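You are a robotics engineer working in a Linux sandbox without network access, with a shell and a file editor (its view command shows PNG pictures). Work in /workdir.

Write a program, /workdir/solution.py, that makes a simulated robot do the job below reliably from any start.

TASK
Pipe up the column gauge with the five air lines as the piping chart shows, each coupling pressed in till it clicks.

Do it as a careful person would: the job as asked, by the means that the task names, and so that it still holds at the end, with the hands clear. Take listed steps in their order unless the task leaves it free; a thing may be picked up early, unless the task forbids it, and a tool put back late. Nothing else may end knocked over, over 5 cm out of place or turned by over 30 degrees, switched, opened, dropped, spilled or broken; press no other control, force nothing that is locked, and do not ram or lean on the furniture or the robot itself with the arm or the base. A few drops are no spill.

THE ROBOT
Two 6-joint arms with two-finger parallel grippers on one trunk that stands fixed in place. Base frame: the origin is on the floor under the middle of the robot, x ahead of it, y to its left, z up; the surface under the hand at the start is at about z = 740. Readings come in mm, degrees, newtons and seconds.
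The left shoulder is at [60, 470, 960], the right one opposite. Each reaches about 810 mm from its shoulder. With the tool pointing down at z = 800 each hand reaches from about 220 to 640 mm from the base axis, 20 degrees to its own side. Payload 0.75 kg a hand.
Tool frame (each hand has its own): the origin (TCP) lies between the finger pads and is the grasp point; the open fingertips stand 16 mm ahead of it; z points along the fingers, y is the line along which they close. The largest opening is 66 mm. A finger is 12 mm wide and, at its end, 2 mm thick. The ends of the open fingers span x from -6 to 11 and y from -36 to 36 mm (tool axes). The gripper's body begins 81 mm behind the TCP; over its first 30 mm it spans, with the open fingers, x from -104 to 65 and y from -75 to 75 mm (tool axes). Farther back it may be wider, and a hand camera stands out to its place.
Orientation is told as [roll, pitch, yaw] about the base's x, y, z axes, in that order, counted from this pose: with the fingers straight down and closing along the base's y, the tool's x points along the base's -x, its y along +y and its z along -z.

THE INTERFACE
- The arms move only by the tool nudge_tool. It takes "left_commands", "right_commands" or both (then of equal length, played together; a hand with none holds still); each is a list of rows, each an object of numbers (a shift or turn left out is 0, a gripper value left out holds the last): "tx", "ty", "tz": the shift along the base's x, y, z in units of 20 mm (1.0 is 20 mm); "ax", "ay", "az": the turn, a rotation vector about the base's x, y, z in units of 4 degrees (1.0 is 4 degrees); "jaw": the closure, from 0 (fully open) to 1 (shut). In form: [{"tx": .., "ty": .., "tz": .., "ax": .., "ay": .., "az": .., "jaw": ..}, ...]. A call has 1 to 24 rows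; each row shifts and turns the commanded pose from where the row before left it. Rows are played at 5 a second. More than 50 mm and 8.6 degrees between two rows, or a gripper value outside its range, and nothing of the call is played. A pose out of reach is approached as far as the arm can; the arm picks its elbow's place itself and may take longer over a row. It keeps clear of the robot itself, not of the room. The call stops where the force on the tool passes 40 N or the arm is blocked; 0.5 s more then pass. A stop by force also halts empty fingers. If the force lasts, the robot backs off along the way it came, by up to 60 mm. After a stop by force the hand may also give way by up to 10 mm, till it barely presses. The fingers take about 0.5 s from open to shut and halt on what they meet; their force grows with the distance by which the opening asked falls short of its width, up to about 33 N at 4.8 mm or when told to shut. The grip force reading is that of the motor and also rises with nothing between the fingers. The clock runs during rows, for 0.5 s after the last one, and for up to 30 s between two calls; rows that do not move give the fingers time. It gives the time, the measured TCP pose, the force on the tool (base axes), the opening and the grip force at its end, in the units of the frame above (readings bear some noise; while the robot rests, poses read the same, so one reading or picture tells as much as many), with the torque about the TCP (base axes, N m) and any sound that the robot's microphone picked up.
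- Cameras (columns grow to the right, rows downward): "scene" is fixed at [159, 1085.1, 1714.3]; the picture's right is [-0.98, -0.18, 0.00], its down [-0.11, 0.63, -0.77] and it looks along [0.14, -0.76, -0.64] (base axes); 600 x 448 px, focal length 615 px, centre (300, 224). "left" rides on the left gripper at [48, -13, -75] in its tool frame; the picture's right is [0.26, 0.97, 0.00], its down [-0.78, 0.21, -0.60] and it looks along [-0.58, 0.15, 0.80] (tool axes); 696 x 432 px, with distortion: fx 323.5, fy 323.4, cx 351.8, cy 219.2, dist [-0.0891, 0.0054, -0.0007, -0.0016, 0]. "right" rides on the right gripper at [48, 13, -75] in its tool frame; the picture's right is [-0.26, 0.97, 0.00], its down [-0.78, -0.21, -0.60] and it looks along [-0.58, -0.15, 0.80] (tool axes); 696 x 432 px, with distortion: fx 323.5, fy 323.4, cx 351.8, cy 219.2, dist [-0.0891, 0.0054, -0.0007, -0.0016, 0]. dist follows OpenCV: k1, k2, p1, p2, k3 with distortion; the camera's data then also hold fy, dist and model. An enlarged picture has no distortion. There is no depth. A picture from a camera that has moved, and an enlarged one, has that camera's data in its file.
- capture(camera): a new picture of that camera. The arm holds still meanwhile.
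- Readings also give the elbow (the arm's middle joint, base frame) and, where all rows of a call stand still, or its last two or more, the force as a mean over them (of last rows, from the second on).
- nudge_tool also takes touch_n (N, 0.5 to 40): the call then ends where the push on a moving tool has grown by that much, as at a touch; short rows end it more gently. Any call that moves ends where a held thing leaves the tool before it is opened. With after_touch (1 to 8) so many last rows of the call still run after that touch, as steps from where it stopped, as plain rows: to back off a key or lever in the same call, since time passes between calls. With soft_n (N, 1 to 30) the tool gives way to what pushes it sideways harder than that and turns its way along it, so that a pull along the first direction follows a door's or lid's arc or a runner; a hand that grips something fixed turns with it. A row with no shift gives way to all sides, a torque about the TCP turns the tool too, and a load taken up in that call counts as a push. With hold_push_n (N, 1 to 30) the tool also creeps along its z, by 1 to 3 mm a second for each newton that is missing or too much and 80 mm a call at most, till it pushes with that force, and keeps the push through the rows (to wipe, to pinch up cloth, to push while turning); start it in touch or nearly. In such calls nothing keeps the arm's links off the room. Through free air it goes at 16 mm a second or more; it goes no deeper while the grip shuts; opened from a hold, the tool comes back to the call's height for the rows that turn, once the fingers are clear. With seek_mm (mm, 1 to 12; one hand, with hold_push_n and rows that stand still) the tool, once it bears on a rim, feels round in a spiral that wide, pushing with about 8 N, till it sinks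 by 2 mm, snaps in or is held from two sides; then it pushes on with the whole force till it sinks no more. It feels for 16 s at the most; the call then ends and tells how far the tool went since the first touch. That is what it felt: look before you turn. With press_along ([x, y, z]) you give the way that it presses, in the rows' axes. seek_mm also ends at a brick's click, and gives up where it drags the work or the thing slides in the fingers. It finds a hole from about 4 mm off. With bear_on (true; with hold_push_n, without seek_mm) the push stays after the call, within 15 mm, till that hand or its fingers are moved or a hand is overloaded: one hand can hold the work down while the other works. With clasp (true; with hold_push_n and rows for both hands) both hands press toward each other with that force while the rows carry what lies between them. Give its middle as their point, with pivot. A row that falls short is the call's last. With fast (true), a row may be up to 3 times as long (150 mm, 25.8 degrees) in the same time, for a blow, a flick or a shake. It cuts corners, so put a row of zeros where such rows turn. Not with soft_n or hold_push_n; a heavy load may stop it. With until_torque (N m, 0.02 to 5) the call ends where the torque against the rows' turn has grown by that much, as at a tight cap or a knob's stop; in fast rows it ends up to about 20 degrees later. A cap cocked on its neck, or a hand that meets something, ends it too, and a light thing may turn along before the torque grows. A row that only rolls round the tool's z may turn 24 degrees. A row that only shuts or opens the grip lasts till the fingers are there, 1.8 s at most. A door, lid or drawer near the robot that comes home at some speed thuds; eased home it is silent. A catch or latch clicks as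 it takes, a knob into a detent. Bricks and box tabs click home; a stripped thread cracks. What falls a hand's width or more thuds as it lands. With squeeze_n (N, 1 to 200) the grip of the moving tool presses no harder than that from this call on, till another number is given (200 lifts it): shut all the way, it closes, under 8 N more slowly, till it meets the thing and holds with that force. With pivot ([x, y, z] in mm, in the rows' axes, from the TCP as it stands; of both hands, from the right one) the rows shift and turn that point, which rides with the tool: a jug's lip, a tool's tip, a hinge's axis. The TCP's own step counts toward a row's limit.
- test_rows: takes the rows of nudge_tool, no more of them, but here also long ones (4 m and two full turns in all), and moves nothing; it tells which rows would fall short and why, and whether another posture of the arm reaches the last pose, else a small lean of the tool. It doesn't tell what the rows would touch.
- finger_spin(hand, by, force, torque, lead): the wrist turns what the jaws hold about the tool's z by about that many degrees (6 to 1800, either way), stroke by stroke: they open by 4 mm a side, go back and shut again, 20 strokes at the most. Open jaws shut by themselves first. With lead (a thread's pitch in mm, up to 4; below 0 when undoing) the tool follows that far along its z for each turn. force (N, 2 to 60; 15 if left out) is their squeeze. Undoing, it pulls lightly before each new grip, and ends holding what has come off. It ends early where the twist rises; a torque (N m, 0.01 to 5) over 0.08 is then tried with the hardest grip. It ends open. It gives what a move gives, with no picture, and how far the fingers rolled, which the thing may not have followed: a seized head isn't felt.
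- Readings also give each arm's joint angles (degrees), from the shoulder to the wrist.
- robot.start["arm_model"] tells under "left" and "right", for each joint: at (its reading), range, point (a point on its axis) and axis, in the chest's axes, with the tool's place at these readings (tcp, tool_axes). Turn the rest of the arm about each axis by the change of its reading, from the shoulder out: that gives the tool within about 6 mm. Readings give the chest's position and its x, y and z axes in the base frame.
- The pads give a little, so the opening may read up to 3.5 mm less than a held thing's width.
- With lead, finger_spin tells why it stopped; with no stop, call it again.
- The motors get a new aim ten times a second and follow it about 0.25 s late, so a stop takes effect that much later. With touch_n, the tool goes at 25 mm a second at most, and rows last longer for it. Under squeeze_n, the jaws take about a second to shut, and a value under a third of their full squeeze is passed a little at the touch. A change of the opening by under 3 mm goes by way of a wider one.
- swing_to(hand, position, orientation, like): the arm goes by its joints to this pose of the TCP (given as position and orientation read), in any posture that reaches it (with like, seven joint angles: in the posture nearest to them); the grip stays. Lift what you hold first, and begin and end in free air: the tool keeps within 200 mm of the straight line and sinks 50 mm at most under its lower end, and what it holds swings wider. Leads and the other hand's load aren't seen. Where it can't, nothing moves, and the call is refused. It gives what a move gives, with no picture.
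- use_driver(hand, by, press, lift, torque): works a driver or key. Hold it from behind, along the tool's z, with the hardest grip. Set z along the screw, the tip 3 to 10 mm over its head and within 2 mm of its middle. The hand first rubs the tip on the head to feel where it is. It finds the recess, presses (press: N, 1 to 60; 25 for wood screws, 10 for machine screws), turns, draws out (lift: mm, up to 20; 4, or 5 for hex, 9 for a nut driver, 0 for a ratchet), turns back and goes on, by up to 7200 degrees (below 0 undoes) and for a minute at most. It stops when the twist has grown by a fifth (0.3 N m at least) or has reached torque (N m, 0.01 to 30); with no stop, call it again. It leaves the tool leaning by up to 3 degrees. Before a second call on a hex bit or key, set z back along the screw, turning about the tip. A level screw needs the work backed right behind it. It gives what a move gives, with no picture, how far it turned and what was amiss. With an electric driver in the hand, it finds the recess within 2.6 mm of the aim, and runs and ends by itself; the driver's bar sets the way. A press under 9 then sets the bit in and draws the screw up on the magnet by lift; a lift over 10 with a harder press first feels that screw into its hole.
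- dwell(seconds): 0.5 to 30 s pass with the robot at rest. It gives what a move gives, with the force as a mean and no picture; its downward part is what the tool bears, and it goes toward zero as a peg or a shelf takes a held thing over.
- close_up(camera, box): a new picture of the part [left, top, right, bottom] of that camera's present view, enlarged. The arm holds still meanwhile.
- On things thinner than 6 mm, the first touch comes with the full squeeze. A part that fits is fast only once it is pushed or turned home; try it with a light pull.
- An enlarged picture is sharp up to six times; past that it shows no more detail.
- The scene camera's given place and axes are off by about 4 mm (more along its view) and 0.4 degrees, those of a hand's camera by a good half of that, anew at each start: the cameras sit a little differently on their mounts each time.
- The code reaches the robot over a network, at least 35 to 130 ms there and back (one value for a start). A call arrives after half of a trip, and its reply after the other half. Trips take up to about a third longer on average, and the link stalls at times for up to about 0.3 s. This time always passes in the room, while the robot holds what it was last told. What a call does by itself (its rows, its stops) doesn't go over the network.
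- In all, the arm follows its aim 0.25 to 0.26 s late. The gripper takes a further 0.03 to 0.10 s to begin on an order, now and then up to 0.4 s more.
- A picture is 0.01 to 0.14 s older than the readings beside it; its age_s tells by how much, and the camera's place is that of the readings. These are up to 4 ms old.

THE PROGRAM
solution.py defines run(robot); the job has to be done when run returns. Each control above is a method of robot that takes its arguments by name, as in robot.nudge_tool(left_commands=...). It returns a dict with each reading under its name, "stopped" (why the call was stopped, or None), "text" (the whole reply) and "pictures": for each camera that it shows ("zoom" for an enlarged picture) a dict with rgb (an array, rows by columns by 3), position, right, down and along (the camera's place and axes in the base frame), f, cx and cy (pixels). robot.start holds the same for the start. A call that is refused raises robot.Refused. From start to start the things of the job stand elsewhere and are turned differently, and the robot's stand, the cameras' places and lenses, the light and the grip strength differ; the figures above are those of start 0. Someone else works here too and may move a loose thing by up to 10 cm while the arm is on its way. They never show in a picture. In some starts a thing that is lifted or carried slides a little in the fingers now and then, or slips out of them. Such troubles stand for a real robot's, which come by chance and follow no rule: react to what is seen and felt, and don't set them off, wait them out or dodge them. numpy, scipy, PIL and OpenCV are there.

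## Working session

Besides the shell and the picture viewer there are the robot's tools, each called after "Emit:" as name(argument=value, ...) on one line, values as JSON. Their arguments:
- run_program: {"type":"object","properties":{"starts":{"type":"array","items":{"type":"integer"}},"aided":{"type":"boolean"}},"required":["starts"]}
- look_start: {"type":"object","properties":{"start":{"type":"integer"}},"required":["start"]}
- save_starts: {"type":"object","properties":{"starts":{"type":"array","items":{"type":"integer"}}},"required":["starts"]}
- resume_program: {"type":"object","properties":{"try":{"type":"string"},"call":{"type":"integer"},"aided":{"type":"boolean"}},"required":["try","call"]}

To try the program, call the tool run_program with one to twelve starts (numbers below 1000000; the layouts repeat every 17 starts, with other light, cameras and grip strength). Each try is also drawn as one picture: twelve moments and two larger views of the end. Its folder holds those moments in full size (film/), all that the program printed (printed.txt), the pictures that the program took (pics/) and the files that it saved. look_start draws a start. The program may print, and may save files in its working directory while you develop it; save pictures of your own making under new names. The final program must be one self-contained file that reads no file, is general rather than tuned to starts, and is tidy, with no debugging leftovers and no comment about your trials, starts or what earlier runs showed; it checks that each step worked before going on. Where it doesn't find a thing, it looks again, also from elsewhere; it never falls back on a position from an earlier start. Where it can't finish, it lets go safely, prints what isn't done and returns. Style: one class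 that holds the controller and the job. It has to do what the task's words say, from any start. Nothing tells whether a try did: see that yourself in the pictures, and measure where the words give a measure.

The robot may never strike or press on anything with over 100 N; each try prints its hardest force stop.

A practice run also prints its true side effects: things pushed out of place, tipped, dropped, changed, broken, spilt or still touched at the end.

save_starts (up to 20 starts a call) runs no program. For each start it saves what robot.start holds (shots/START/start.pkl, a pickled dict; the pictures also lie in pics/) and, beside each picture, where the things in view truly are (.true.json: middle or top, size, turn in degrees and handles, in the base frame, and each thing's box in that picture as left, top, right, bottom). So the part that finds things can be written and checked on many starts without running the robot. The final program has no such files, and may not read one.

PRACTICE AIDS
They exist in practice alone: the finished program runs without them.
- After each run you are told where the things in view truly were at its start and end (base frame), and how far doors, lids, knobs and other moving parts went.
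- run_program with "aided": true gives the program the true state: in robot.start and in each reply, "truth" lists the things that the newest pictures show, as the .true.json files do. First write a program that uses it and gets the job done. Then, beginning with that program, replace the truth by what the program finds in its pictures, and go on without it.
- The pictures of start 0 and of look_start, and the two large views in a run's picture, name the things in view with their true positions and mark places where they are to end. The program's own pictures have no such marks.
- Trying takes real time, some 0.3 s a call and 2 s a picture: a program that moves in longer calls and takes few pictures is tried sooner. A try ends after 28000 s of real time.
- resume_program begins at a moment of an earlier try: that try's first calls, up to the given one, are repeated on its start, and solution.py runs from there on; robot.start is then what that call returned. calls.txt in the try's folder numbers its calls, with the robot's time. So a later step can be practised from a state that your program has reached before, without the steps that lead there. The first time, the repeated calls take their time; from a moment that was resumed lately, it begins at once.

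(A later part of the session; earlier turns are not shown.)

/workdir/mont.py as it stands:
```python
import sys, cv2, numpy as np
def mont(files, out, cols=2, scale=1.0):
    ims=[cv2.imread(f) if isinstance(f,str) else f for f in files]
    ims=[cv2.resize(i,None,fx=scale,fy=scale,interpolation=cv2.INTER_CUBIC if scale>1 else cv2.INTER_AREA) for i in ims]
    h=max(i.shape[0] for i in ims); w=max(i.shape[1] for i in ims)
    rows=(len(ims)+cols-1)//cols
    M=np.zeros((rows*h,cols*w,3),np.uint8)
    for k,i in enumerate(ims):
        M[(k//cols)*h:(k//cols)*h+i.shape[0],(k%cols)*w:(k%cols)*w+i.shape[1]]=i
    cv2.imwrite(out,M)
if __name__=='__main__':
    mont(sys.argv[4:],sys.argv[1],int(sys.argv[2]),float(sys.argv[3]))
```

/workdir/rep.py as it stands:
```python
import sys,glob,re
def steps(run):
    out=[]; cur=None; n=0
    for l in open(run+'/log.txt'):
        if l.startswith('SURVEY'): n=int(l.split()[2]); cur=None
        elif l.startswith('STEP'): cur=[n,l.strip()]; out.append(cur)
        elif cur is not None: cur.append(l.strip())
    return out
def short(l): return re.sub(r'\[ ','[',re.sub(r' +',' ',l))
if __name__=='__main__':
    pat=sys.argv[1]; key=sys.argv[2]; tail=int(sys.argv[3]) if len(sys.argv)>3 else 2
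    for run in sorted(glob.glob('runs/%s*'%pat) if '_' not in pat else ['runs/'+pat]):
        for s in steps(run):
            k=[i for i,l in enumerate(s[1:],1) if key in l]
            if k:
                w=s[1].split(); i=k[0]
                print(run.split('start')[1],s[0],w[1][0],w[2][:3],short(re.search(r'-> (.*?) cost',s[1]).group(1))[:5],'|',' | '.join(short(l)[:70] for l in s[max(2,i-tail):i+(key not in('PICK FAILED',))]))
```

Emit:
run_program(starts=[204,205,206,207,208,209,210,211,212,213,214,215])

```text
start 204: the program ran to its end; ended at 980 s after 853 calls; force stops 0; side effects: none; picture: runs/030_start204/film.png
truly, at the start (base frame, mm): black air line middle [349.0, 240.0, 743.0]; black coupling middle [378.0, 409.0, 747.0], turned -12.0 degrees; black coupling middle [321.0, 71.0, 747.0], turned -12.0 degrees; blue air line middle [350.0, -181.0, 743.0]; blue coupling middle [328.0, -2.0, 747.0], turned 10.0 degrees; blue coupling middle [378.0, -359.0, 747.0], turned 2.0 degrees; yellow air line middle [421.0, -67.0, 742.0]; yellow coupling middle [441.0, 213.0, 747.0], turned -6.0 degrees; yellow coupling middle [411.0, -346.0, 747.0], turned -10.0 degrees; red air line middle [349.0, 23.0, 743.0]; red coupling middle [362.0, 234.0, 747.0], turned -7.0 degrees; red coupling middle [320.0, -185.0, 747.0], turned -99.0 degrees; green air line middle [439.0, 55.0, 744.0]; green coupling middle [482.0, 293.0, 747.0], turned -9.0 degrees; green coupling middle [280.0, -1.0, 747.0], turned 141.0 degrees
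truly, at the end (base frame, mm): black air line middle [571.0, 344.0, 868.0]; black coupling middle [540.0, 400.0, 789.0], turned -10.0 degrees; black coupling middle [540.0, 285.0, 789.0], turned -180.0 degrees; blue air line middle [564.0, 151.0, 875.0]; blue coupling middle [540.0, 230.0, 789.0], turned 1.0 degrees; blue coupling middle [540.0, 100.0, 789.0], turned 144.0 degrees; yellow air line middle [541.0, -146.0, 821.0]; yellow coupling middle [540.0, 40.0, 789.0], turned -5.0 degrees; red air line middle [563.0, -125.0, 889.0]; red coupling middle [540.0, -20.0, 789.0], turned -12.0 degrees; red coupling middle [540.0, -195.0, 789.0], turned 180.0 degrees; green air line middle [563.0, -237.0, 821.0]; green coupling middle [540.0, -80.0, 790.0], turned 0.0 degrees; green coupling middle [540.0, -375.0, 789.0], turned 163.0 degrees
RESULT 10 misses 0 0

start 205: the program ran to its end; ended at 1065 s after 849 calls; force stops 0; side effects: none; picture: runs/030_start205/film.png
truly, at the start (base frame, mm): black air line middle [364.0, 326.0, 744.0]; black coupling middle [377.0, 497.0, 747.0], turned -5.0 degrees; black coupling middle [335.0, 158.0, 747.0], turned -27.0 degrees; blue air line middle [323.0, 1.0, 743.0]; blue coupling middle [289.0, 179.0, 747.0], turned 9.0 degrees; blue coupling middle [357.0, -177.0, 747.0], turned 9.0 degrees; yellow air line middle [432.0, 27.0, 742.0]; yellow coupling middle [468.0, 306.0, 747.0], turned -12.0 degrees; yellow coupling middle [397.0, -252.0, 747.0], turned -12.0 degrees; red air line middle [416.0, 214.0, 744.0]; red coupling middle [452.0, 422.0, 747.0], turned -14.0 degrees; red coupling middle [358.0, 12.0, 747.0], turned -61.0 degrees; green air line middle [380.0, 174.0, 742.0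]; green coupling middle [331.0, 439.0, 747.0], turned 3.0 degrees; green coupling middle [405.0, -95.0, 747.0], turned 0.0 degrees
truly, at the end (base frame, mm): black air line middle [461.0, 382.0, 749.0]; black coupling middle [363.0, 493.0, 749.0], turned -78.0 degrees; black coupling middle [453.0, 303.0, 747.0], turned -143.0 degrees; blue air line middle [254.0, 21.0, 735.0]; blue coupling middle [260.0, -103.0, 747.0], turned 120.0 degrees; blue coupling middle [322.0, 123.0, 747.0], turned -94.0 degrees; yellow air line middle [489.0, -9.0, 776.0]; yellow coupling middle [368.0, 218.0, 747.0], turned -151.0 degrees; yellow coupling middle [540.0, -185.0, 790.0], turned -154.0 degrees; red air line middle [416.0, 256.0, 744.0]; red coupling middle [440.0, 462.0, 747.0], turned -2.0 degrees; red coupling middle [316.0, 88.0, 747.0], turned 125.0 degrees; green air line middle [382.0, 176.0, 742.0]; green coupling middle [334.0, 442.0, 747.0], turned 32.0 degrees; green coupling middle [396.0, -94.0, 747.0], turned 20.0 degrees
Not done: the black line is not in port BLOW or A.
Not done: the blue line is not in port B or AIR.
Not done: the yellow line is not in port 1.
Not done: the red line is not in port 2 or BORE.
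Not done: the green line is not in port 3 or WIDTH.
RESULT 1 misses 1 32

start 206: the program ran to its end; ended at 1407 s after 1322 calls; force stops 0; side effects: none; picture: runs/030_start206/film.png
truly, at the start (base frame, mm): black air line middle [363.0, 237.0, 743.0]; black coupling middle [394.0, 406.0, 747.0], turned -19.0 degrees; black coupling middle [331.0, 69.0, 747.0], turned -15.0 degrees; blue air line middle [377.0, -252.0, 743.0]; blue coupling middle [382.0, -70.0, 747.0], turned -3.0 degrees; blue coupling middle [373.0, -433.0, 747.0], turned -3.0 degrees; yellow air line middle [359.0, -6.0, 742.0]; yellow coupling middle [399.0, 273.0, 747.0], turned -15.0 degrees; yellow coupling middle [319.0, -284.0, 747.0], turned -14.0 degrees; red air line middle [321.0, 178.0, 743.0]; red coupling middle [338.0, 389.0, 747.0], turned -6.0 degrees; red coupling middle [304.0, -32.0, 747.0], turned -6.0 degrees; green air line middle [370.0, -6.0, 744.0]; green coupling middle [357.0, 264.0, 747.0], turned -82.0 degrees; green coupling middle [359.0, -277.0, 747.0], turned -5.0 degrees
truly, at the end (base frame, mm): black air line middle [525.0, 315.0, 841.0]; black coupling middle [490.0, 285.0, 789.0], turned -40.0 degrees; black coupling middle [490.0, 400.0, 789.0], turned -88.0 degrees; blue air line middle [469.0, 124.0, 832.0]; blue coupling middle [490.0, 230.0, 789.0], turned -72.0 degrees; blue coupling middle [490.0, 100.0, 789.0], turned -154.0 degrees; yellow air line middle [447.0, -108.0, 800.0]; yellow coupling middle [490.0, 40.0, 789.0], turned 0.0 degrees; yellow coupling middle [490.0, -285.0, 789.0], turned -119.0 degrees; red air line middle [480.0, -78.0, 807.0]; red coupling middle [490.0, -20.0, 795.0], turned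 -1.0 degrees; red coupling middle [490.0, -195.0, 789.0], turned 144.0 degrees; green air line middle [570.0, -232.0, 845.0]; green coupling middle [490.0, -80.0, 789.0], turned 5.0 degrees; green coupling middle [490.0, -375.0, 790.0], turned 153.0 degrees
Not done: the red line is not in port 2.
RESULT 9 misses 3 4

start 207: the program ran to its end; ended at 971 s after 821 calls; force stops 0; side effects: none; picture: runs/030_start207/film.png
truly, at the start (base frame, mm): black air line middle [414.0, 229.0, 743.0]; black coupling middle [453.0, 395.0, 747.0], turned -15.0 degrees; black coupling middle [375.0, 62.0, 747.0], turned -16.0 degrees; blue air line middle [427.0, -252.0, 743.0]; blue coupling middle [480.0, -79.0, 747.0], turned -19.0 degrees; blue coupling middle [371.0, -425.0, 747.0], turned -26.0 degrees; yellow air line middle [509.0, -159.0, 742.0]; yellow coupling middle [517.0, 122.0, 747.0], turned -4.0 degrees; yellow coupling middle [500.0, -441.0, 747.0], turned -4.0 degrees; red air line middle [419.0, -29.0, 743.0]; red coupling middle [428.0, 182.0, 747.0], turned -2.0 degrees; red coupling middle [391.0, -237.0, 747.0], turned -16.0 degrees; green air line middle [448.0, -51.0, 743.0]; green coupling middle [468.0, 220.0, 747.0], turned -5.0 degrees; green coupling middle [430.0, -321.0, 747.0], turned -8.0 degrees
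truly, at the end (base frame, mm): black air line middle [613.0, 250.0, 874.0]; black coupling middle [590.0, 300.0, 789.0], turned 41.0 degrees; black coupling middle [590.0, 185.0, 789.0], turned -173.0 degrees; blue air line middle [601.0, 94.0, 862.0]; blue coupling middle [590.0, 130.0, 789.0], turned -177.0 degrees; blue coupling middle [590.0, 0.0, 789.0], turned -167.0 degrees; yellow air line middle [572.0, -247.0, 785.0]; yellow coupling middle [590.0, -60.0, 789.0], turned -67.0 degrees; red air line middle [627.0, -199.0, 884.0]; red coupling middle [590.0, -120.0, 789.0], turned 25.0 degrees; red coupling middle [590.0, -295.0, 789.0], turned 163.0 degrees; green air line middle [609.0, -298.0, 821.0]; green coupling middle [590.0, -180.0, 789.0], turned 28.0 degrees; green coupling middle [590.0, -475.0, 789.0], turned -153.0 degrees
RESULT 10 misses 1 0

start 208: the program ran to its end; ended at 971 s after 847 calls; force stops 0; side effects: none; picture: runs/030_start208/film.png
truly, at the start (base frame, mm): black air line middle [385.0, 362.0, 743.0]; black coupling middle [408.0, 532.0, 747.0], turned -10.0 degrees; black coupling middle [363.0, 192.0, 747.0], turned -10.0 degrees; blue air line middle [409.0, -147.0, 743.0]; blue coupling middle [382.0, 33.0, 747.0], turned 2.0 degrees; blue coupling middle [431.0, -327.0, 747.0], turned -1.0 degrees; yellow air line middle [497.0, 90.0, 742.0]; yellow coupling middle [507.0, 372.0, 747.0], turned -5.0 degrees; yellow coupling middle [488.0, -191.0, 747.0], turned -4.0 degrees; red air line middle [414.0, 46.0, 743.0]; red coupling middle [418.0, 256.0, 747.0], turned -8.0 degrees; red coupling middle [382.0, -159.0, 747.0], turned -108.0 degrees; green air line middle [447.0, 51.0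, 742.0]; green coupling middle [464.0, 322.0, 747.0], turned -4.0 degrees; green coupling middle [430.0, -220.0, 747.0], turned -3.0 degrees
truly, at the end (base frame, mm): black air line middle [610.0, 401.0, 876.0]; black coupling middle [590.0, 450.0, 790.0], turned 58.0 degrees; black coupling middle [590.0, 335.0, 790.0], turned -164.0 degrees; blue air line middle [615.0, 202.0, 875.0]; blue coupling middle [590.0, 280.0, 789.0], turned 11.0 degrees; blue coupling middle [590.0, 150.0, 789.0], turned 150.0 degrees; yellow air line middle [576.0, -66.0, 807.0]; yellow coupling middle [590.0, 90.0, 789.0], turned 24.0 degrees; yellow coupling middle [590.0, -235.0, 789.0], turned 175.0 degrees; red air line middle [623.0, -71.0, 884.0]; red coupling middle [590.0, 30.0, 789.0], turned -8.0 degrees; red coupling middle [590.0, -145.0, 789.0], turned 148.0 degrees; green air line middle [573.0, -181.0, 802.0]; green coupling middle [590.0, -30.0, 789.0], turned -23.0 degrees; green coupling middle [590.0, -325.0, 789.0], turned -167.0 degrees
RESULT 10 misses 0 0

start 209: the program ran to its end; ended at 1054 s after 908 calls; force stops 0; side effects: none; picture: runs/030_start209/film.png
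truly, at the start (base frame, mm): black air line middle [346.0, 295.0, 743.0]; black coupling middle [369.0, 465.0, 747.0], turned -7.0 degrees; black coupling middle [325.0, 124.0, 747.0], turned -6.0 degrees; blue air line middle [307.0, -182.0, 743.0]; blue coupling middle [323.0, -2.0, 747.0], turned -10.0 degrees; blue coupling middle [292.0, -363.0, 747.0], turned -8.0 degrees; yellow air line middle [450.0, -27.0, 742.0]; yellow coupling middle [468.0, 254.0, 747.0], turned -6.0 degrees; yellow coupling middle [432.0, -308.0, 747.0], turned -6.0 degrees; red air line middle [329.0, -86.0, 745.0]; red coupling middle [346.0, 29.0, 747.0], turned -84.0 degrees; red coupling middle [376.0, -252.0, 747.0], turned 171.0 degrees; green air line middle [403.0, 59.0, 744.0]; green coupling middle [431.0, 329.0, 747.0], turned -6.0 degrees; green coupling middle [413.0, -208.0, 747.0], turned -156.0 degrees
truly, at the end (base frame, mm): black air line middle [558.0, 351.0, 876.0]; black coupling middle [540.0, 400.0, 789.0], turned 57.0 degrees; black coupling middle [540.0, 285.0, 789.0], turned -166.0 degrees; blue air line middle [569.0, 157.0, 874.0]; blue coupling middle [540.0, 230.0, 789.0], turned 11.0 degrees; blue coupling middle [540.0, 100.0, 789.0], turned -147.0 degrees; yellow air line middle [598.0, -146.0, 867.0]; yellow coupling middle [540.0, 40.0, 789.0], turned 6.0 degrees; yellow coupling middle [540.0, -285.0, 790.0], turned -165.0 degrees; red air line middle [516.0, -113.0, 806.0]; red coupling middle [540.0, -20.0, 789.0], turned 93.0 degrees; red coupling middle [540.0, -195.0, 789.0], turned 140.0 degrees; green air line middle [520.0, -195.0, 792.0]; green coupling middle [540.0, -80.0, 789.0], turned -4.0 degrees; green coupling middle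 [540.0, -375.0, 789.0], turned -170.0 degrees
RESULT 10 misses 0 0

start 210: the program ran to its end; ended at 1023 s after 862 calls; force stops 1, the hardest at 40 N; side effects: none; picture: runs/030_start210/film.png
truly, at the start (base frame, mm): black air line middle [354.0, 314.0, 743.0]; black coupling middle [342.0, 485.0, 747.0], turned 2.0 degrees; black coupling middle [367.0, 142.0, 747.0], turned 2.0 degrees; blue air line middle [433.0, -286.0, 745.0]; blue coupling middle [538.0, -141.0, 747.0], turned -51.0 degrees; blue coupling middle [357.0, -450.0, 747.0], turned -20.0 degrees; yellow air line middle [466.0, 0.0, 742.0]; yellow coupling middle [495.0, 280.0, 747.0], turned -4.0 degrees; yellow coupling middle [447.0, -281.0, 747.0], turned 7.0 degrees; red air line middle [410.0, 41.0, 743.0]; red coupling middle [421.0, 253.0, 747.0], turned -4.0 degrees; red coupling middle [398.0, -170.0, 747.0], turned -4.0 degrees; green air line middle [437.0, 118.0, 742.0]; green coupling middle [436.0, 389.0, 747.0], turned -3.0 degrees; green coupling middle [437.0, -154.0, 747.0], turned -3.0 degrees
truly, at the end (base frame, mm): black air line middle [609.0, 401.0, 876.0]; black coupling middle [590.0, 450.0, 789.0], turned 63.0 degrees; black coupling middle [590.0, 335.0, 789.0], turned -159.0 degrees; blue air line middle [613.0, 205.0, 877.0]; blue coupling middle [590.0, 150.0, 789.0], turned 2.0 degrees; blue coupling middle [590.0, 280.0, 789.0], turned -162.0 degrees; yellow air line middle [555.0, -54.0, 803.0]; yellow coupling middle [590.0, 90.0, 789.0], turned 4.0 degrees; yellow coupling middle [590.0, -235.0, 789.0], turned -11.0 degrees; red air line middle [624.0, -51.0, 887.0]; red coupling middle [590.0, 30.0, 789.0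], turned 1.0 degrees; red coupling middle [590.0, -145.0, 789.0], turned 176.0 degrees; green air line middle [591.0, -172.0, 799.0]; green coupling middle [590.0, -30.0, 789.0], turned 5.0 degrees; green coupling middle [590.0, -325.0, 789.0], turned 160.0 degrees
RESULT 10 misses 1 0

start 211: the program ran to its end; ended at 1223 s after 1151 calls; force stops 0; side effects: none; picture: runs/030_start211/film.png
truly, at the start (base frame, mm): black air line middle [315.0, 355.0, 743.0]; black coupling middle [365.0, 518.0, 747.0], turned -19.0 degrees; black coupling middle [264.0, 191.0, 747.0], turned -20.0 degrees; blue air line middle [370.0, -323.0, 743.0]; blue coupling middle [383.0, -142.0, 747.0], turned -3.0 degrees; blue coupling middle [358.0, -504.0, 747.0], turned -5.0 degrees; yellow air line middle [374.0, -54.0, 744.0]; yellow coupling middle [299.0, 212.0, 747.0], turned 26.0 degrees; yellow coupling middle [382.0, -334.0, 747.0], turned -179.0 degrees; red air line middle [381.0, 98.0, 744.0]; red coupling middle [405.0, 303.0, 747.0], turned -14.0 degrees; red coupling middle [429.0, -103.0, 747.0], turned 20.0 degrees; green air line middle [316.0, -47.0, 742.0]; green coupling middle [328.0, 224.0, 747.0], turned -4.0 degrees; green coupling middle [305.0, -319.0, 747.0], turned -5.0 degrees
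truly, at the end (base frame, mm): black air line middle [518.0, 352.0, 871.0]; black coupling middle [490.0, 400.0, 789.0], turned 68.0 degrees; black coupling middle [490.0, 285.0, 789.0], turned -175.0 degrees; blue air line middle [490.0, 136.0, 809.0]; blue coupling middle [490.0, 230.0, 789.0], turned 93.0 degrees; blue coupling middle [490.0, 100.0, 789.0], turned -159.0 degrees; yellow air line middle [489.0, -109.0, 815.0]; yellow coupling middle [490.0, 40.0, 789.0], turned 93.0 degrees; yellow coupling middle [490.0, -285.0, 790.0], turned -154.0 degrees; red air line middle [344.0, -182.0, 784.0]; red coupling middle [175.0, -199.0, 689.0], turned 36.0 degrees; red coupling middle [490.0, -195.0, 789.0], turned 155.0 degrees; green air line middle [571.0, -232.0, 845.0]; green coupling middle [490.0, -80.0, 789.0], turned 4.0 degrees; green coupling middle [490.0, -375.0, 789.0], turned 153.0 degrees
Not done: the red line is not in port 2.
RESULT 9 misses 16 0

start 212: the program ran to its end; ended at 923 s after 807 calls; force stops 0; side effects: none; picture: runs/030_start212/film.png
truly, at the start (base frame, mm): black air line middle [304.0, 216.0, 744.0]; black coupling middle [318.0, 387.0, 747.0], turned -5.0 degrees; black coupling middle [272.0, 49.0, 747.0], turned -109.0 degrees; blue air line middle [330.0, -295.0, 743.0]; blue coupling middle [316.0, -114.0, 747.0], turned 2.0 degrees; blue coupling middle [344.0, -476.0, 747.0], turned 2.0 degrees; yellow air line middle [474.0, 49.0, 742.0]; yellow coupling middle [481.0, 331.0, 747.0], turned -4.0 degrees; yellow coupling middle [467.0, -232.0, 747.0], turned -4.0 degrees; red air line middle [316.0, -52.0, 743.0]; red coupling middle [293.0, 158.0, 747.0], turned 22.0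 degrees; red coupling middle [341.0, -262.0, 747.0], turned 8.0 degrees; green air line middle [412.0, 58.0, 742.0]; green coupling middle [422.0, 330.0, 747.0], turned -5.0 degrees; green coupling middle [401.0, -213.0, 747.0], turned -5.0 degrees
truly, at the end (base frame, mm): black air line middle [558.0, 350.0, 876.0]; black coupling middle [540.0, 400.0, 789.0], turned 57.0 degrees; black coupling middle [540.0, 285.0, 789.0], turned -173.0 degrees; blue air line middle [568.0, 156.0, 876.0]; blue coupling middle [540.0, 100.0, 790.0], turned 31.0 degrees; blue coupling middle [540.0, 230.0, 789.0], turned -172.0 degrees; yellow air line middle [535.0, -162.0, 810.0]; yellow coupling middle [540.0, 40.0, 789.0], turned 134.0 degrees; yellow coupling middle [540.0, -285.0, 789.0], turned 171.0 degrees; red air line middle [580.0, -121.0, 882.0]; red coupling middle [540.0, -20.0, 789.0], turned -6.0 degrees; red coupling middle [540.0, -195.0, 789.0], turned 173.0 degrees; green air line middle [590.0, -259.0, 858.0]; green coupling middle [540.0, -80.0, 789.0], turned -2.0 degrees; green coupling middle [540.0, -375.0, 789.0], turned 159.0 degrees
RESULT 10 misses 1 0

start 213: the program ran to its end; ended at 993 s after 848 calls; force stops 0; side effects: none; picture: runs/030_start213/film.png
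truly, at the start (base frame, mm): black air line middle [334.0, 140.0, 743.0]; black coupling middle [343.0, 311.0, 747.0], turned -5.0 degrees; black coupling middle [334.0, -32.0, 747.0], turned 1.0 degrees; blue air line middle [392.0, -306.0, 745.0]; blue coupling middle [326.0, -138.0, 747.0], turned -69.0 degrees; blue coupling middle [466.0, -471.0, 747.0], turned 20.0 degrees; yellow air line middle [452.0, -38.0, 742.0]; yellow coupling middle [458.0, 244.0, 747.0], turned -4.0 degrees; yellow coupling middle [445.0, -319.0, 747.0], turned -4.0 degrees; red air line middle [366.0, -110.0, 744.0]; red coupling middle [440.0, 81.0, 747.0], turned 2.0 degrees; red coupling middle [347.0, -319.0, 747.0], turned 1.0 degrees; green air line middle [385.0, -72.0, 742.0]; green coupling middle [391.0, 199.0, 747.0], turned -4.0 degrees; green coupling middle [368.0, -341.0, 747.0], turned -7.0 degrees
truly, at the end (base frame, mm): black air line middle [562.0, 250.0, 875.0]; black coupling middle [540.0, 300.0, 789.0], turned 45.0 degrees; black coupling middle [540.0, 185.0, 790.0], turned -175.0 degrees; blue air line middle [562.0, 85.0, 873.0]; blue coupling middle [540.0, 130.0, 790.0], turned 32.0 degrees; blue coupling middle [540.0, 0.0, 789.0], turned -172.0 degrees; yellow air line middle [531.0, -235.0, 813.0]; yellow coupling middle [540.0, -60.0, 790.0], turned 1.0 degrees; yellow coupling middle [540.0, -385.0, 790.0], turned 159.0 degrees; red air line middle [573.0, -205.0, 887.0]; red coupling middle [540.0, -120.0, 789.0], turned 27.0 degrees; red coupling middle [540.0, -295.0, 789.0], turned 173.0 degrees; green air line middle [518.0, -325.0, 797.0]; green coupling middle [540.0, -180.0, 789.0], turned 2.0 degrees; green coupling middle [540.0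, -475.0, 789.0], turned 141.0 degrees
RESULT 10 misses 0 0

start 214: the program ran to its end; ended at 883 s after 774 calls; force stops 0; side effects: none; picture: runs/030_start214/film.png
truly, at the start (base frame, mm): black air line middle [330.0, 219.0, 743.0]; black coupling middle [328.0, 390.0, 747.0], turned -1.0 degrees; black coupling middle [333.0, 47.0, 747.0], turned -2.0 degrees; blue air line middle [342.0, -240.0, 743.0]; blue coupling middle [298.0, -64.0, 747.0], turned 9.0 degrees; blue coupling middle [381.0, -417.0, 747.0], turned 8.0 degrees; yellow air line middle [452.0, -98.0, 742.0]; yellow coupling middle [493.0, 176.0, 747.0], turned -24.0 degrees; yellow coupling middle [450.0, -378.0, 747.0], turned -2.0 degrees; red air line middle [365.0, 66.0, 743.0]; red coupling middle [369.0, 277.0, 747.0], turned -1.0 degrees; red coupling middle [334.0, -141.0, 747.0], turned -18.0 degrees; green air line middle [394.0, -20.0, 745.0]; green coupling middle [445.0, 246.0, 747.0], turned -13.0 degrees; green coupling middle [320.0, -280.0, 747.0], turned 157.0 degrees
truly, at the end (base frame, mm): black air line middle [564.0, 251.0, 873.0]; black coupling middle [540.0, 300.0, 789.0], turned 37.0 degrees; black coupling middle [540.0, 185.0, 789.0], turned -177.0 degrees; blue air line middle [568.0, 72.0, 874.0]; blue coupling middle [540.0, 130.0, 789.0], turned -38.0 degrees; blue coupling middle [540.0, 0.0, 789.0], turned -176.0 degrees; yellow air line middle [542.0, -245.0, 816.0]; yellow coupling middle [540.0, -60.0, 789.0], turned -4.0 degrees; yellow coupling middle [540.0, -385.0, 789.0], turned 156.0 degrees; red air line middle [571.0, -209.0, 889.0]; red coupling middle [540.0, -120.0, 789.0], turned -3.0 degrees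; red coupling middle [540.0, -295.0, 789.0], turned 166.0 degrees; green air line middle [547.0, -327.0, 823.0]; green coupling middle [540.0, -180.0, 790.0], turned 86.0 degrees; green coupling middle [540.0, -475.0, 789.0], turned 47.0 degrees
RESULT 10 misses 2 1

start 215: the program ran to its end; ended at 1177 s after 1073 calls; force stops 0; side effects: none; picture: runs/030_start215/film.png
truly, at the start (base frame, mm): black air line middle [432.0, 253.0, 743.0]; black coupling middle [443.0, 425.0, 747.0], turned -6.0 degrees; black coupling middle [421.0, 82.0, 747.0], turned -6.0 degrees; blue air line middle [383.0, -253.0, 744.0]; blue coupling middle [320.0, -83.0, 747.0], turned -77.0 degrees; blue coupling middle [447.0, -422.0, 747.0], turned 17.0 degrees; yellow air line middle [450.0, -11.0, 742.0]; yellow coupling middle [448.0, 270.0, 747.0], turned -2.0 degrees; yellow coupling middle [452.0, -293.0, 747.0], turned -2.0 degrees; red air line middle [347.0, -43.0, 743.0]; red coupling middle [351.0, 169.0, 747.0], turned -5.0 degrees; red coupling middle [327.0, -252.0, 747.0], turned -6.0 degrees; green air line middle [377.0, 14.0, 743.0]; green coupling middle [385.0, 286.0, 747.0], turned -4.0 degrees; green coupling middle [366.0, -257.0, 747.0], turned -155.0 degrees
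truly, at the end (base frame, mm): black air line middle [580.0, 295.0, 862.0]; black coupling middle [540.0, 350.0, 789.0], turned 8.0 degrees; black coupling middle [540.0, 235.0, 790.0], turned -119.0 degrees; blue air line middle [536.0, 85.0, 810.0]; blue coupling middle [540.0, 180.0, 789.0], turned 84.0 degrees; blue coupling middle [540.0, 50.0, 789.0], turned -172.0 degrees; yellow air line middle [532.0, -218.0, 806.0]; yellow coupling middle [540.0, -10.0, 789.0], turned -164.0 degrees; yellow coupling middle [540.0, -335.0, 795.0], turned 164.0 degrees; red air line middle [566.0, -178.0, 885.0]; red coupling middle [540.0, -70.0, 789.0], turned -26.0 degrees; red coupling middle [540.0, -245.0, 789.0], turned 144.0 degrees; green air line middle [539.0, -288.0, 810.0]; green coupling middle [540.0, -130.0, 789.0], turned 28.0 degrees; green coupling middle [540.0, -425.0, 789.0], turned 115.0 degrees
Not done: the yellow line is not in port RING.
RESULT 9 misses 4 1
```

```bash
cd /workdir && head -c 9000 runs/030_start205/log.txt; cat ss.py fp.py
```

```text
ROW [542.6  82.2   0.4  -3.1   3.   -2.4  -0.5   2.8  -1.9  -2.9  -0.9  -0.5   0.5  -2.8  -0. ] [10, 7] 0.1 0.9
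ALIGN left BLOW namespace(yaw=145.40017537337974, ahead=130, cost=5.25)
   nut 0.57 [  5.  -36.6 -27.9] [2.1 0.4 0.7]
   port off [  4.9 -38.8 -25.4] [  4.9 -38.8 -25.4]
ALIGN right BORE namespace(yaw=180.40017537337974, ahead=130, cost=0.0)
   nut 0.79 [-9.4  2.  -9.8] [ 2.3 -2.6  1.3]
   port off [-10.7  -0.  -12.5] [-10.7  -0.  -12.5]
SURVEY call 26 t=36 real 86 bla(330,169,-87 s0.99 c30) bla(372,510,78 s0.99 c30) blu(287,191,103 s1.00 c30) blu(363,-160,-81 s0.98 c30) yel(464,318,83 s1.00 c30) yel(404,-235,-97 s0.99 c30) red(354,23,-106 s1.00 c30) red(449,431,79 s0.98 c30) gre(403,-83,-89 s1.00 c18) gre(329,451,94 s0.99 c30) bla>gre red>gre
STEP left yellow [463.7 317.6] -> 1 cost 0.4 rank 17.9 lean 33 skew 0 tilt 0 tail 0 az 0.4 ahead 130 drag None
   lying 0.90 [ 15.8 -12.    0. ]
   fit 0.83 [ 0.1 -1.8  8.1] -1.4
   down miss [-1.5  1.5 -1.1] 0
   fit 0.85 [-4.3 -4.3 -2.3] 0.4
   down miss [ 1.  -0.5  0.6] 0
   touch [-1.6  1.4 -3.7] False [-2.5, 0.4, 5.5]
   width 12.7
   held 0.78 [ 6.3  0.5 11.4] [-0.6 60.3  0.3]
   nut 0.25 [15.4 -6.8  7.8] [-1.6 10.7 -0.1]
   nut 0.41 [ 1.8 13.4 -9.1] [ 0.6 21.7  1.1]
   nut 0.24 [-12.9   2.5  13. ] [1.3 0.7 3.2]
   held 0.75 [ 6.5  0.5 11.1] [-0.7 66.7  0.5]
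   nut 0.07 [ -1.2 -14.5  -7.4] [-0.6 -1.5  1.6]
   nut 0.11 [-17.2  14.2   8.7] [-0.7  1.5  0.1]
   nut 0.08 [-18.9   1.6  16.1] [ 0.8 -1.9 -1.2]
   held 0.80 [ 6.6  0.5 10.7] [-0.5 68.4  0.3]
   nut 0.18 [-11.1  -9.8   3.4] [-3.  -2.  -3.7]
   nut 0.11 [15.8  1.  -0.6] [-5.4  1.5  6.2]
   nut 0.06 [16.3 -2.1  3.9] [-0.1 -0.9  0.4]
  PLUG FAILED 12.8
SURVEY call 87 t=109 real 263 bla(325,172,-99 s0.97 c21) bla(368,508,89 s0.95 c30) blu(280,195,103 s0.97 c30) blu(358,-174,-80 s0.93 c30) yel(375,337,90 s1.00 c11) yel(400,-219,-91 s0.99 c30) red(348,26,-109 s0.97 c30) red(441,436,80 s0.95 c30) gre(386,-79,-93 s0.91 c29) gre(322,452,96 s0.89 c30) bla>gre yel>red yel>gre red>gre
STEP left black [325.3 171.7] -> A cost 11.8 rank 10.8 lean 33 skew 0 tilt 0 tail 0 az 20.4 ahead 130 drag None
   lying 0.98 [-1.4 -5.1  0. ]
   fit 0.93 [ 1.8 -1.5 -5.9] -5.5
   down miss [-0.7  0.8 -0.8] 0
   fit 0.87 [-4.9 -6.1 -0.9] -1.1
   down miss [0.3 0.6 0.9] 2
   touch [-1.8 -0.1 -1.8] True [-1.2, -1.0, 2.6]
   width 12.7
   held 0.65 [10.   0.6 14.7] [-0.3 55.   0.2]
   nut 0.09 [-2.2 -3.3 15.9] [ 1.3 -0.4  0.4]
   nut 0.16 [-19.6   3.4  19.6] [ 0.3 -0.   0.4]
   nut 0.20 [ 0.3 17.1  6.3] [-0.4  0.7  0.3]
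   held 0.69 [10.2  0.5 14. ] [-0.4 54.1  0.2]
   nut 0.36 [ -1.9 -18.5   0.2] [-3.4 -1.9  1.4]
   nut 0.14 [ 4.9 14.5 -2.1] [-0.5  0.5  0.4]
   nut 0.00 [-9.7 -7.  24.1] [ 0.  -0.   0.4]
   held 0.69 [10.2  0.5 14.3] [ 0.1 54.8 -0.1]
   nut 0.90 [-23.3  23.9  14.9] [ 1.3  2.6 -2.6]
   nut 0.96 [-24.   27.2  15.5] [ 1.4  3.1 -3.7]
   nut 0.97 [-22.7  27.   15.9] [ 1.4  2.6 -3.1]
  PLUG FAILED 12.7
SURVEY call 151 t=194 real 477 bla(435,210,-94 s0.97 c24) bla(417,514,54 s0.83 c30) blu(284,196,103 s0.97 c30) blu(361,-171,-80 s0.96 c30) yel(405,-218,-98 s1.00 c30) yel(358,343,106 s0.90 c12) red(349,27,-112 s0.99 c30) red(400,435,103 s0.89 c12) gre(325,454,96 s0.96 c30) gre(390,-78,-92 s0.91 c20) yel>red yel>gre red>gre
STEP left blue [283.7 195.7] -> B cost 22.9 rank 10.0 lean 33 skew 0 tilt 0 tail 0 az 10.4 ahead 130 drag [294.6 510.5]
   lying 1.00 [ 17.7 -16.5   0. ]
   fit 0.94 [ 0.4 -0.9  1.6] -2.1
   down miss [-1.1  1.1  0. ] 1
   fit 0.87 [-6.8 -3.2 -1.8] 0.2
   down miss [0.6 0.4 1.1] 1
   touch [-1.1  0.3 -1.9] False [-2.0, 3.6, 4.5]
   width 12.9
   held 0.80 [ 7.2  0.6 13.3] [-0.8 58.   0.4]
   nut 0.22 [ 8.4 -4.8  5.9] [ 3.9  0.2 -1.2]
   nut 0.14 [-33.5  -0.6  21.3] [-4.1 -0.2 -5.1]
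   nut 0.15 [ 9.6 -9.8  7.7] [-3.4 -1.8  2.2]
   held 0.78 [ 7.2  0.6 13.1] [-0.6 58.   0.3]
   nut 0.23 [ 0.1 -6.8 14.6] [ 1.7 -0.9  0. ]
   nut 0.21 [-18.7   5.6  16.8] [-0.3 -3.6  0.9]
   nut 0.19 [-3.2 -5.8  9.5] [-5.3 -1.3 -2.1]
   held 0.72 [ 7.4  0.5 12.7] [-0.5 59.8  0.3]
   nut 0.14 [10.8 -3.  14.5] [-1.1 -3.9  0.6]
   nut 0.17 [-12.5 -13.6  21.7] [ 4.1 -1.7  2.3]
   nut 0.17 [ 0.1  1.8 12.7] [2.3 0.1 2.9]
  PLUG FAILED 13.0
SURVEY call 214 t=272 real 734 bla(444,195,-101 s0.99 c24) bla(425,504,52 s0.86 c30) blu(297,161,101 s0.99 c30) blu(321,388,59 s0.96 c24) yel(375,323,111 s1.00 c10) yel(404,-224,-101 s1.00 c30) red(412,427,101 s1.00 c30) red(360,14,-111 s0.99 c30) gre(335,444,96 s1.00 c30) gre(399,-92,-93 s1.00 c28) bla>red yel>red yel>gre red>gre
STEP left blue [297.4 160.5] -> AIR cost 4.9 rank 10.0 lean 33 skew 0 tilt 0 tail 0 az 5.4 ahead 130 drag None
   lying 1.00 [11.2 -6.5  0. ]
   fit 0.97 [0.2 0.5 1.7] -0.6
   down miss [ 0.3 -0.2 -0.3] 0
   fit 0.87 [-6.8 -2.5 -1.8] -0.1
   down miss [ 0.5 -0.3 -0.4] 0
   touch [-0.2  0.8 -1.8] True [0.0, 1.2, 1.9]
   width 12.6
   held 0.78 [ 6.5  0.5 11.9] [-0.3 57.9  0.1]
   nut 0.17 [15.2  5.1  6.7] [-3.4  0.9  0.4]
   nut 0.12 [  1.9   5.7 -10. ] [-0.1  4.5 -0.2]
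   nut 0.23 [-4.6  7.3  9.2] [ 0.9  1.2 -0.6]
   held 0.82 [ 6.9  0.5 11.3] [-0.5 63.3  0.3]
   nut 0.15 [-5.5 -0.1 14.6] [ 0.7 -3.5 -1. ]
   nut 0.13 [-19.8   2.6   7.8] [0.4 0.2 1.2]
   nut 0.14 [-1.3 12.4  9.2] [-5.3 -2.6  1.8]
   held 0.75 [ 7.   0.4 11.1] [-0.2 65.2  0.1]
   nut 0.16 [-9.1 -3.2 -1.5] [-2.  -2.6  4.1]
   nut 0.20 [21.8 -3.9 -5.2] [-1.8 -2.6 -1.9]
   nut 0.10 [-17.4  -2.6  15.3] [ 0.  -6.5 15.7]
  PLUG FAILED 12.8
SURVEY call 275 t=345 real 997 bla(429,184,-117 s1.00 c15) bla(425,505,54 s0.86 c30) blu(350,308,112 s1.00 c9) blu(315,40,-34 s0.97 c30) yel(368,326,113 s1.00 c10) yel(402,-211,-101 s0.96 c30) red(413,429,101 s1.00 c18) red(360,15,-111 s0.99 c30) gre(338,447,100 s1.00 c30) gre(400,-90,-93 s1.00 c28) bla>red blu>yel blu>gre yel>red yel>gre red>gre
STEP right blue [315.2  39.6] -> (array([298.3,  -9.5]), -99) cost 57.2 rank 0.0 lean 0 skew 0 tilt 0 tail 0
   lying 1.00 [-9.8  6.3  0. ]
   fit 0.98 [-0.1 -0.2 -0.2] 1.1
   down miss [0.5 0.7 6.1] 3
   fit 0.85 [ 1.  -3.   0.2] -0.3
   down miss [-0.6 -0.2 -1. ] 0
   touch [2.1 1.7 8.5] False [0.2, -0.8, 1.8]
   touch [2.1 1.9 2.7] False [-3.2, -7.6, 6.0]
   width 12.7
SURVEY call 311 t=387 real 1101 bla(421,193,-117 s0.98 c14) bla(420,511,54 s0.86 c30) blu(306,-9,-35 s1.00 c30) blu(340,310,108 s0.93 c13) yel(361,335,118 s0.99 c12) yel(407,-213,-101 s0.98 c30) red(406,433,100 s1.00 c19) red(353,22,-111 s0.98 c30) gre(331,452,99 s1.00 c30) gre(393,-81,-93 s0.86 c25) bla>red yel>red yel>gre red>gre
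STEP right yellow [ 407.4 -212.7] -> RING cost 22.8 rank 17.9 lean 33 skew 0 tilt 0 tail 0 az -4.6 ahead 130 drag [ 300.5 -329.5]
   lying 0.79 [-14.5  -4.9   0. ]
   fit 0.93 [ 1.1 -1.  -3.4] 0.5
   down miss [-0.2  0.8  0.6] 0
   fit 0.85 [-0.2 -3.5 -2.2] -0.5
   down miss [0.1 0.5 0.6] 0
   touch [-1.2 -2.7 -0.8] True [-0.1, 0.8, 2.0]
   width 12.9
   held 0.72 [ 4.9  1.1 17.3] [-0.2 55.5  0.1]
   nut 0.71 [-0.8  0.3  2.8] [ 0.5 -1.3 -2.1]
   port off [-12.6   1.6 -10.6] [-1.9  1.6  1.9]
   down miss [-0.6 -0.2 -0.3] 0
   drift 0.83 [-0.  -0.   0.1] [-0.   0.5 -0. ]
   nut 0.74 [-0.7 -0.9  2.9] [ 0.9 -0.5 -5.3]
   down miss [0.4 0.6 0.7] 3
      in [-0.2 -0.1  1.2] [-0.7 -0.5  0.4]
      in [-0.1 -0.1 -0.7] [-0.4 -0.4  0.4]
      in [ 0.2  0.4 -1.1] [-1.2 -0.5  1.6]
      in [ 1.1  1.  -1. ] [-2.  -1.3  4.2]
      in [ 1.7 -0.6 -2.8] [1.6 0.6 3.9]
      in [ 1.8 -0.6 -4. ] [3.3 1.3 3.2]
      in [ 2.1 -0.5 -4.8] [ 0.9 -0.7  4.5]
      in [ 2.1 -0.5 -5.1] [1.9 1.5 4.3]
      in [ 1.9 -0.6 -5.4] [1.9 1.  5.8]
      in [ 2.3 -0.4 -7.2] [ 0.4 -0.1  6.4]
      pr [-0.2  0.  -0.3] [ 1.  -0.4  9.3]
      pr [-0.2  0.  -1.3] [ 0.1 -0.5 12.3]
      pr [ 0.  -0.1 -2.5] [ 0.  -0.1 15.8]
   press False 3 [ 0.  -0.1 -2.5] [ 0.  -0.1 15.8]
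   held 0.61 [ 5.6  1.3 15.8] [-0.9 55.6  0.4]
   socket [ 0.9 -0.1 -9.1]
   down miss [-0.5 -0.4 -0.7] 2
   down miss [ 0.  -0.7 -4.4] 3
   top [ 1.8  0.1 -0.2] [-0.9 -1.   8.4]
      pr [ 0.4 -0.7 -0.7] [ 1.5  1.3 11.1]
      pr [-1.1 -1.8 -3.7] [-0.1 -0.6 13.1]
   press True 2 [-1.1 -1.8 -3.7] [-0.1 -0.6 13.1]
SURVEY call 393 t=485 real 1448 bla(424,189,-115 s1.00 c14) bla(421,510,54 s0.87 c30) blu(306,-8,-35 s1.00 c30) blu(341,307,109 s0.95 c11) yel(394,181,96 s1.00 c9) red(409,433,100 s1.00 c23) red(354,22,-111 s0.99 c30) gre(333,452,99 s1.00 c30) gre(393,-83,-94 s0.96 c30) bla>red yel>red yel>gre red>gre
STEP right blue [306.4  -7.6] -> (array([333.8, -89.3]), -91) cost 53.1 rank 15.0 lean 0 skew 0 tilt 0 tail 0
   lying 1.00 [-2.9 -1.1  0. ]
   fit 0.95 [-0.5  0.2 -1.3] 1.1
   down miss [ 0.1 -0.4  2.6] 1
   fit 0.85 [ 1.1 -3.4  0.8] -0.3
   down miss [-0.7 -0.5 -2.5] 1
   touch [-0.2 -1.5  3.7] True [-1.4, -2.9, 0.4]
   touch [0.3 0.3 3.1] False [-3.7, -6.4, 8.7]
   width 12.8
SURVEY call 427 t=525 real 1595 bla(415,197,-115 s0.96 c14) bla(410,512,54 s0.89 c30) blu(343,-96,-44 s1.00 c30) blu(345,238,120 s0.95 c14) yel(388,185,95 s0.97 c10) red(346,24,-111 s0.97 c14) red(400,436,101 s0.97 c22) gre(324,455,100 s0.92 c30) gre(385,import sys
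from rep import steps,short
for a in sys.argv[1:]:
    run,n=a.split(':')
    for s in steps('runs/'+run.replace('s','_start')):
        if s[0]==int(n): print(a,short(s[1])[:100]); print('   '+' | '.join(short(l)[:80] for l in s[2:]))
import sys,glob,cv2
from mont import mont
# fp.py cols scale run:first:last ...
ims=[]
for a in sys.argv[3:]:
    run,lo,hi=a.split(':')
    fs=[f for p in ('fit','scene','lost') for f in glob.glob('runs/%s/%s*.jpg'%(run.replace('s','_start'),p))]
    num=lambda f:int(''.join(c for c in f.split('/')[-1] if c.isdigit()))
    for f in sorted(fs,key=num):
        if int(lo)<=num(f)<=int(hi):
            im=cv2.resize(cv2.imread(f),(696,432)); cv2.putText(im,'%s %d'%(run,num(f)),(300,425),0,1,(255,0,255),2); ims.append(im)
print(len(ims)); mont(ims,'v/m.jpg',int(sys.argv[1]),float(sys.argv[2]))
```

```bash
cd /workdir && python3 fp.py 2 0.9 030s205:1:25; ls runs/030_start205/pics | head -30
```

```text
2
000_left.json
000_left.png
000_right.json
000_right.png
000_scene.json
000_scene.png
002_zoom.json
002_zoom.png
003_zoom.json
003_zoom.png
004_zoom.json
004_zoom.png
005_zoom.json
005_zoom.png
011_zoom.json
011_zoom.png
019_zoom.json
019_zoom.png
023_zoom.json
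023_zoom.png
024_zoom.json
024_zoom.png
025_zoom.json
025_zoom.png
026_zoom.json
026_zoom.png
029_zoom.json
029_zoom.png
030_zoom.json
030_zoom.png
```

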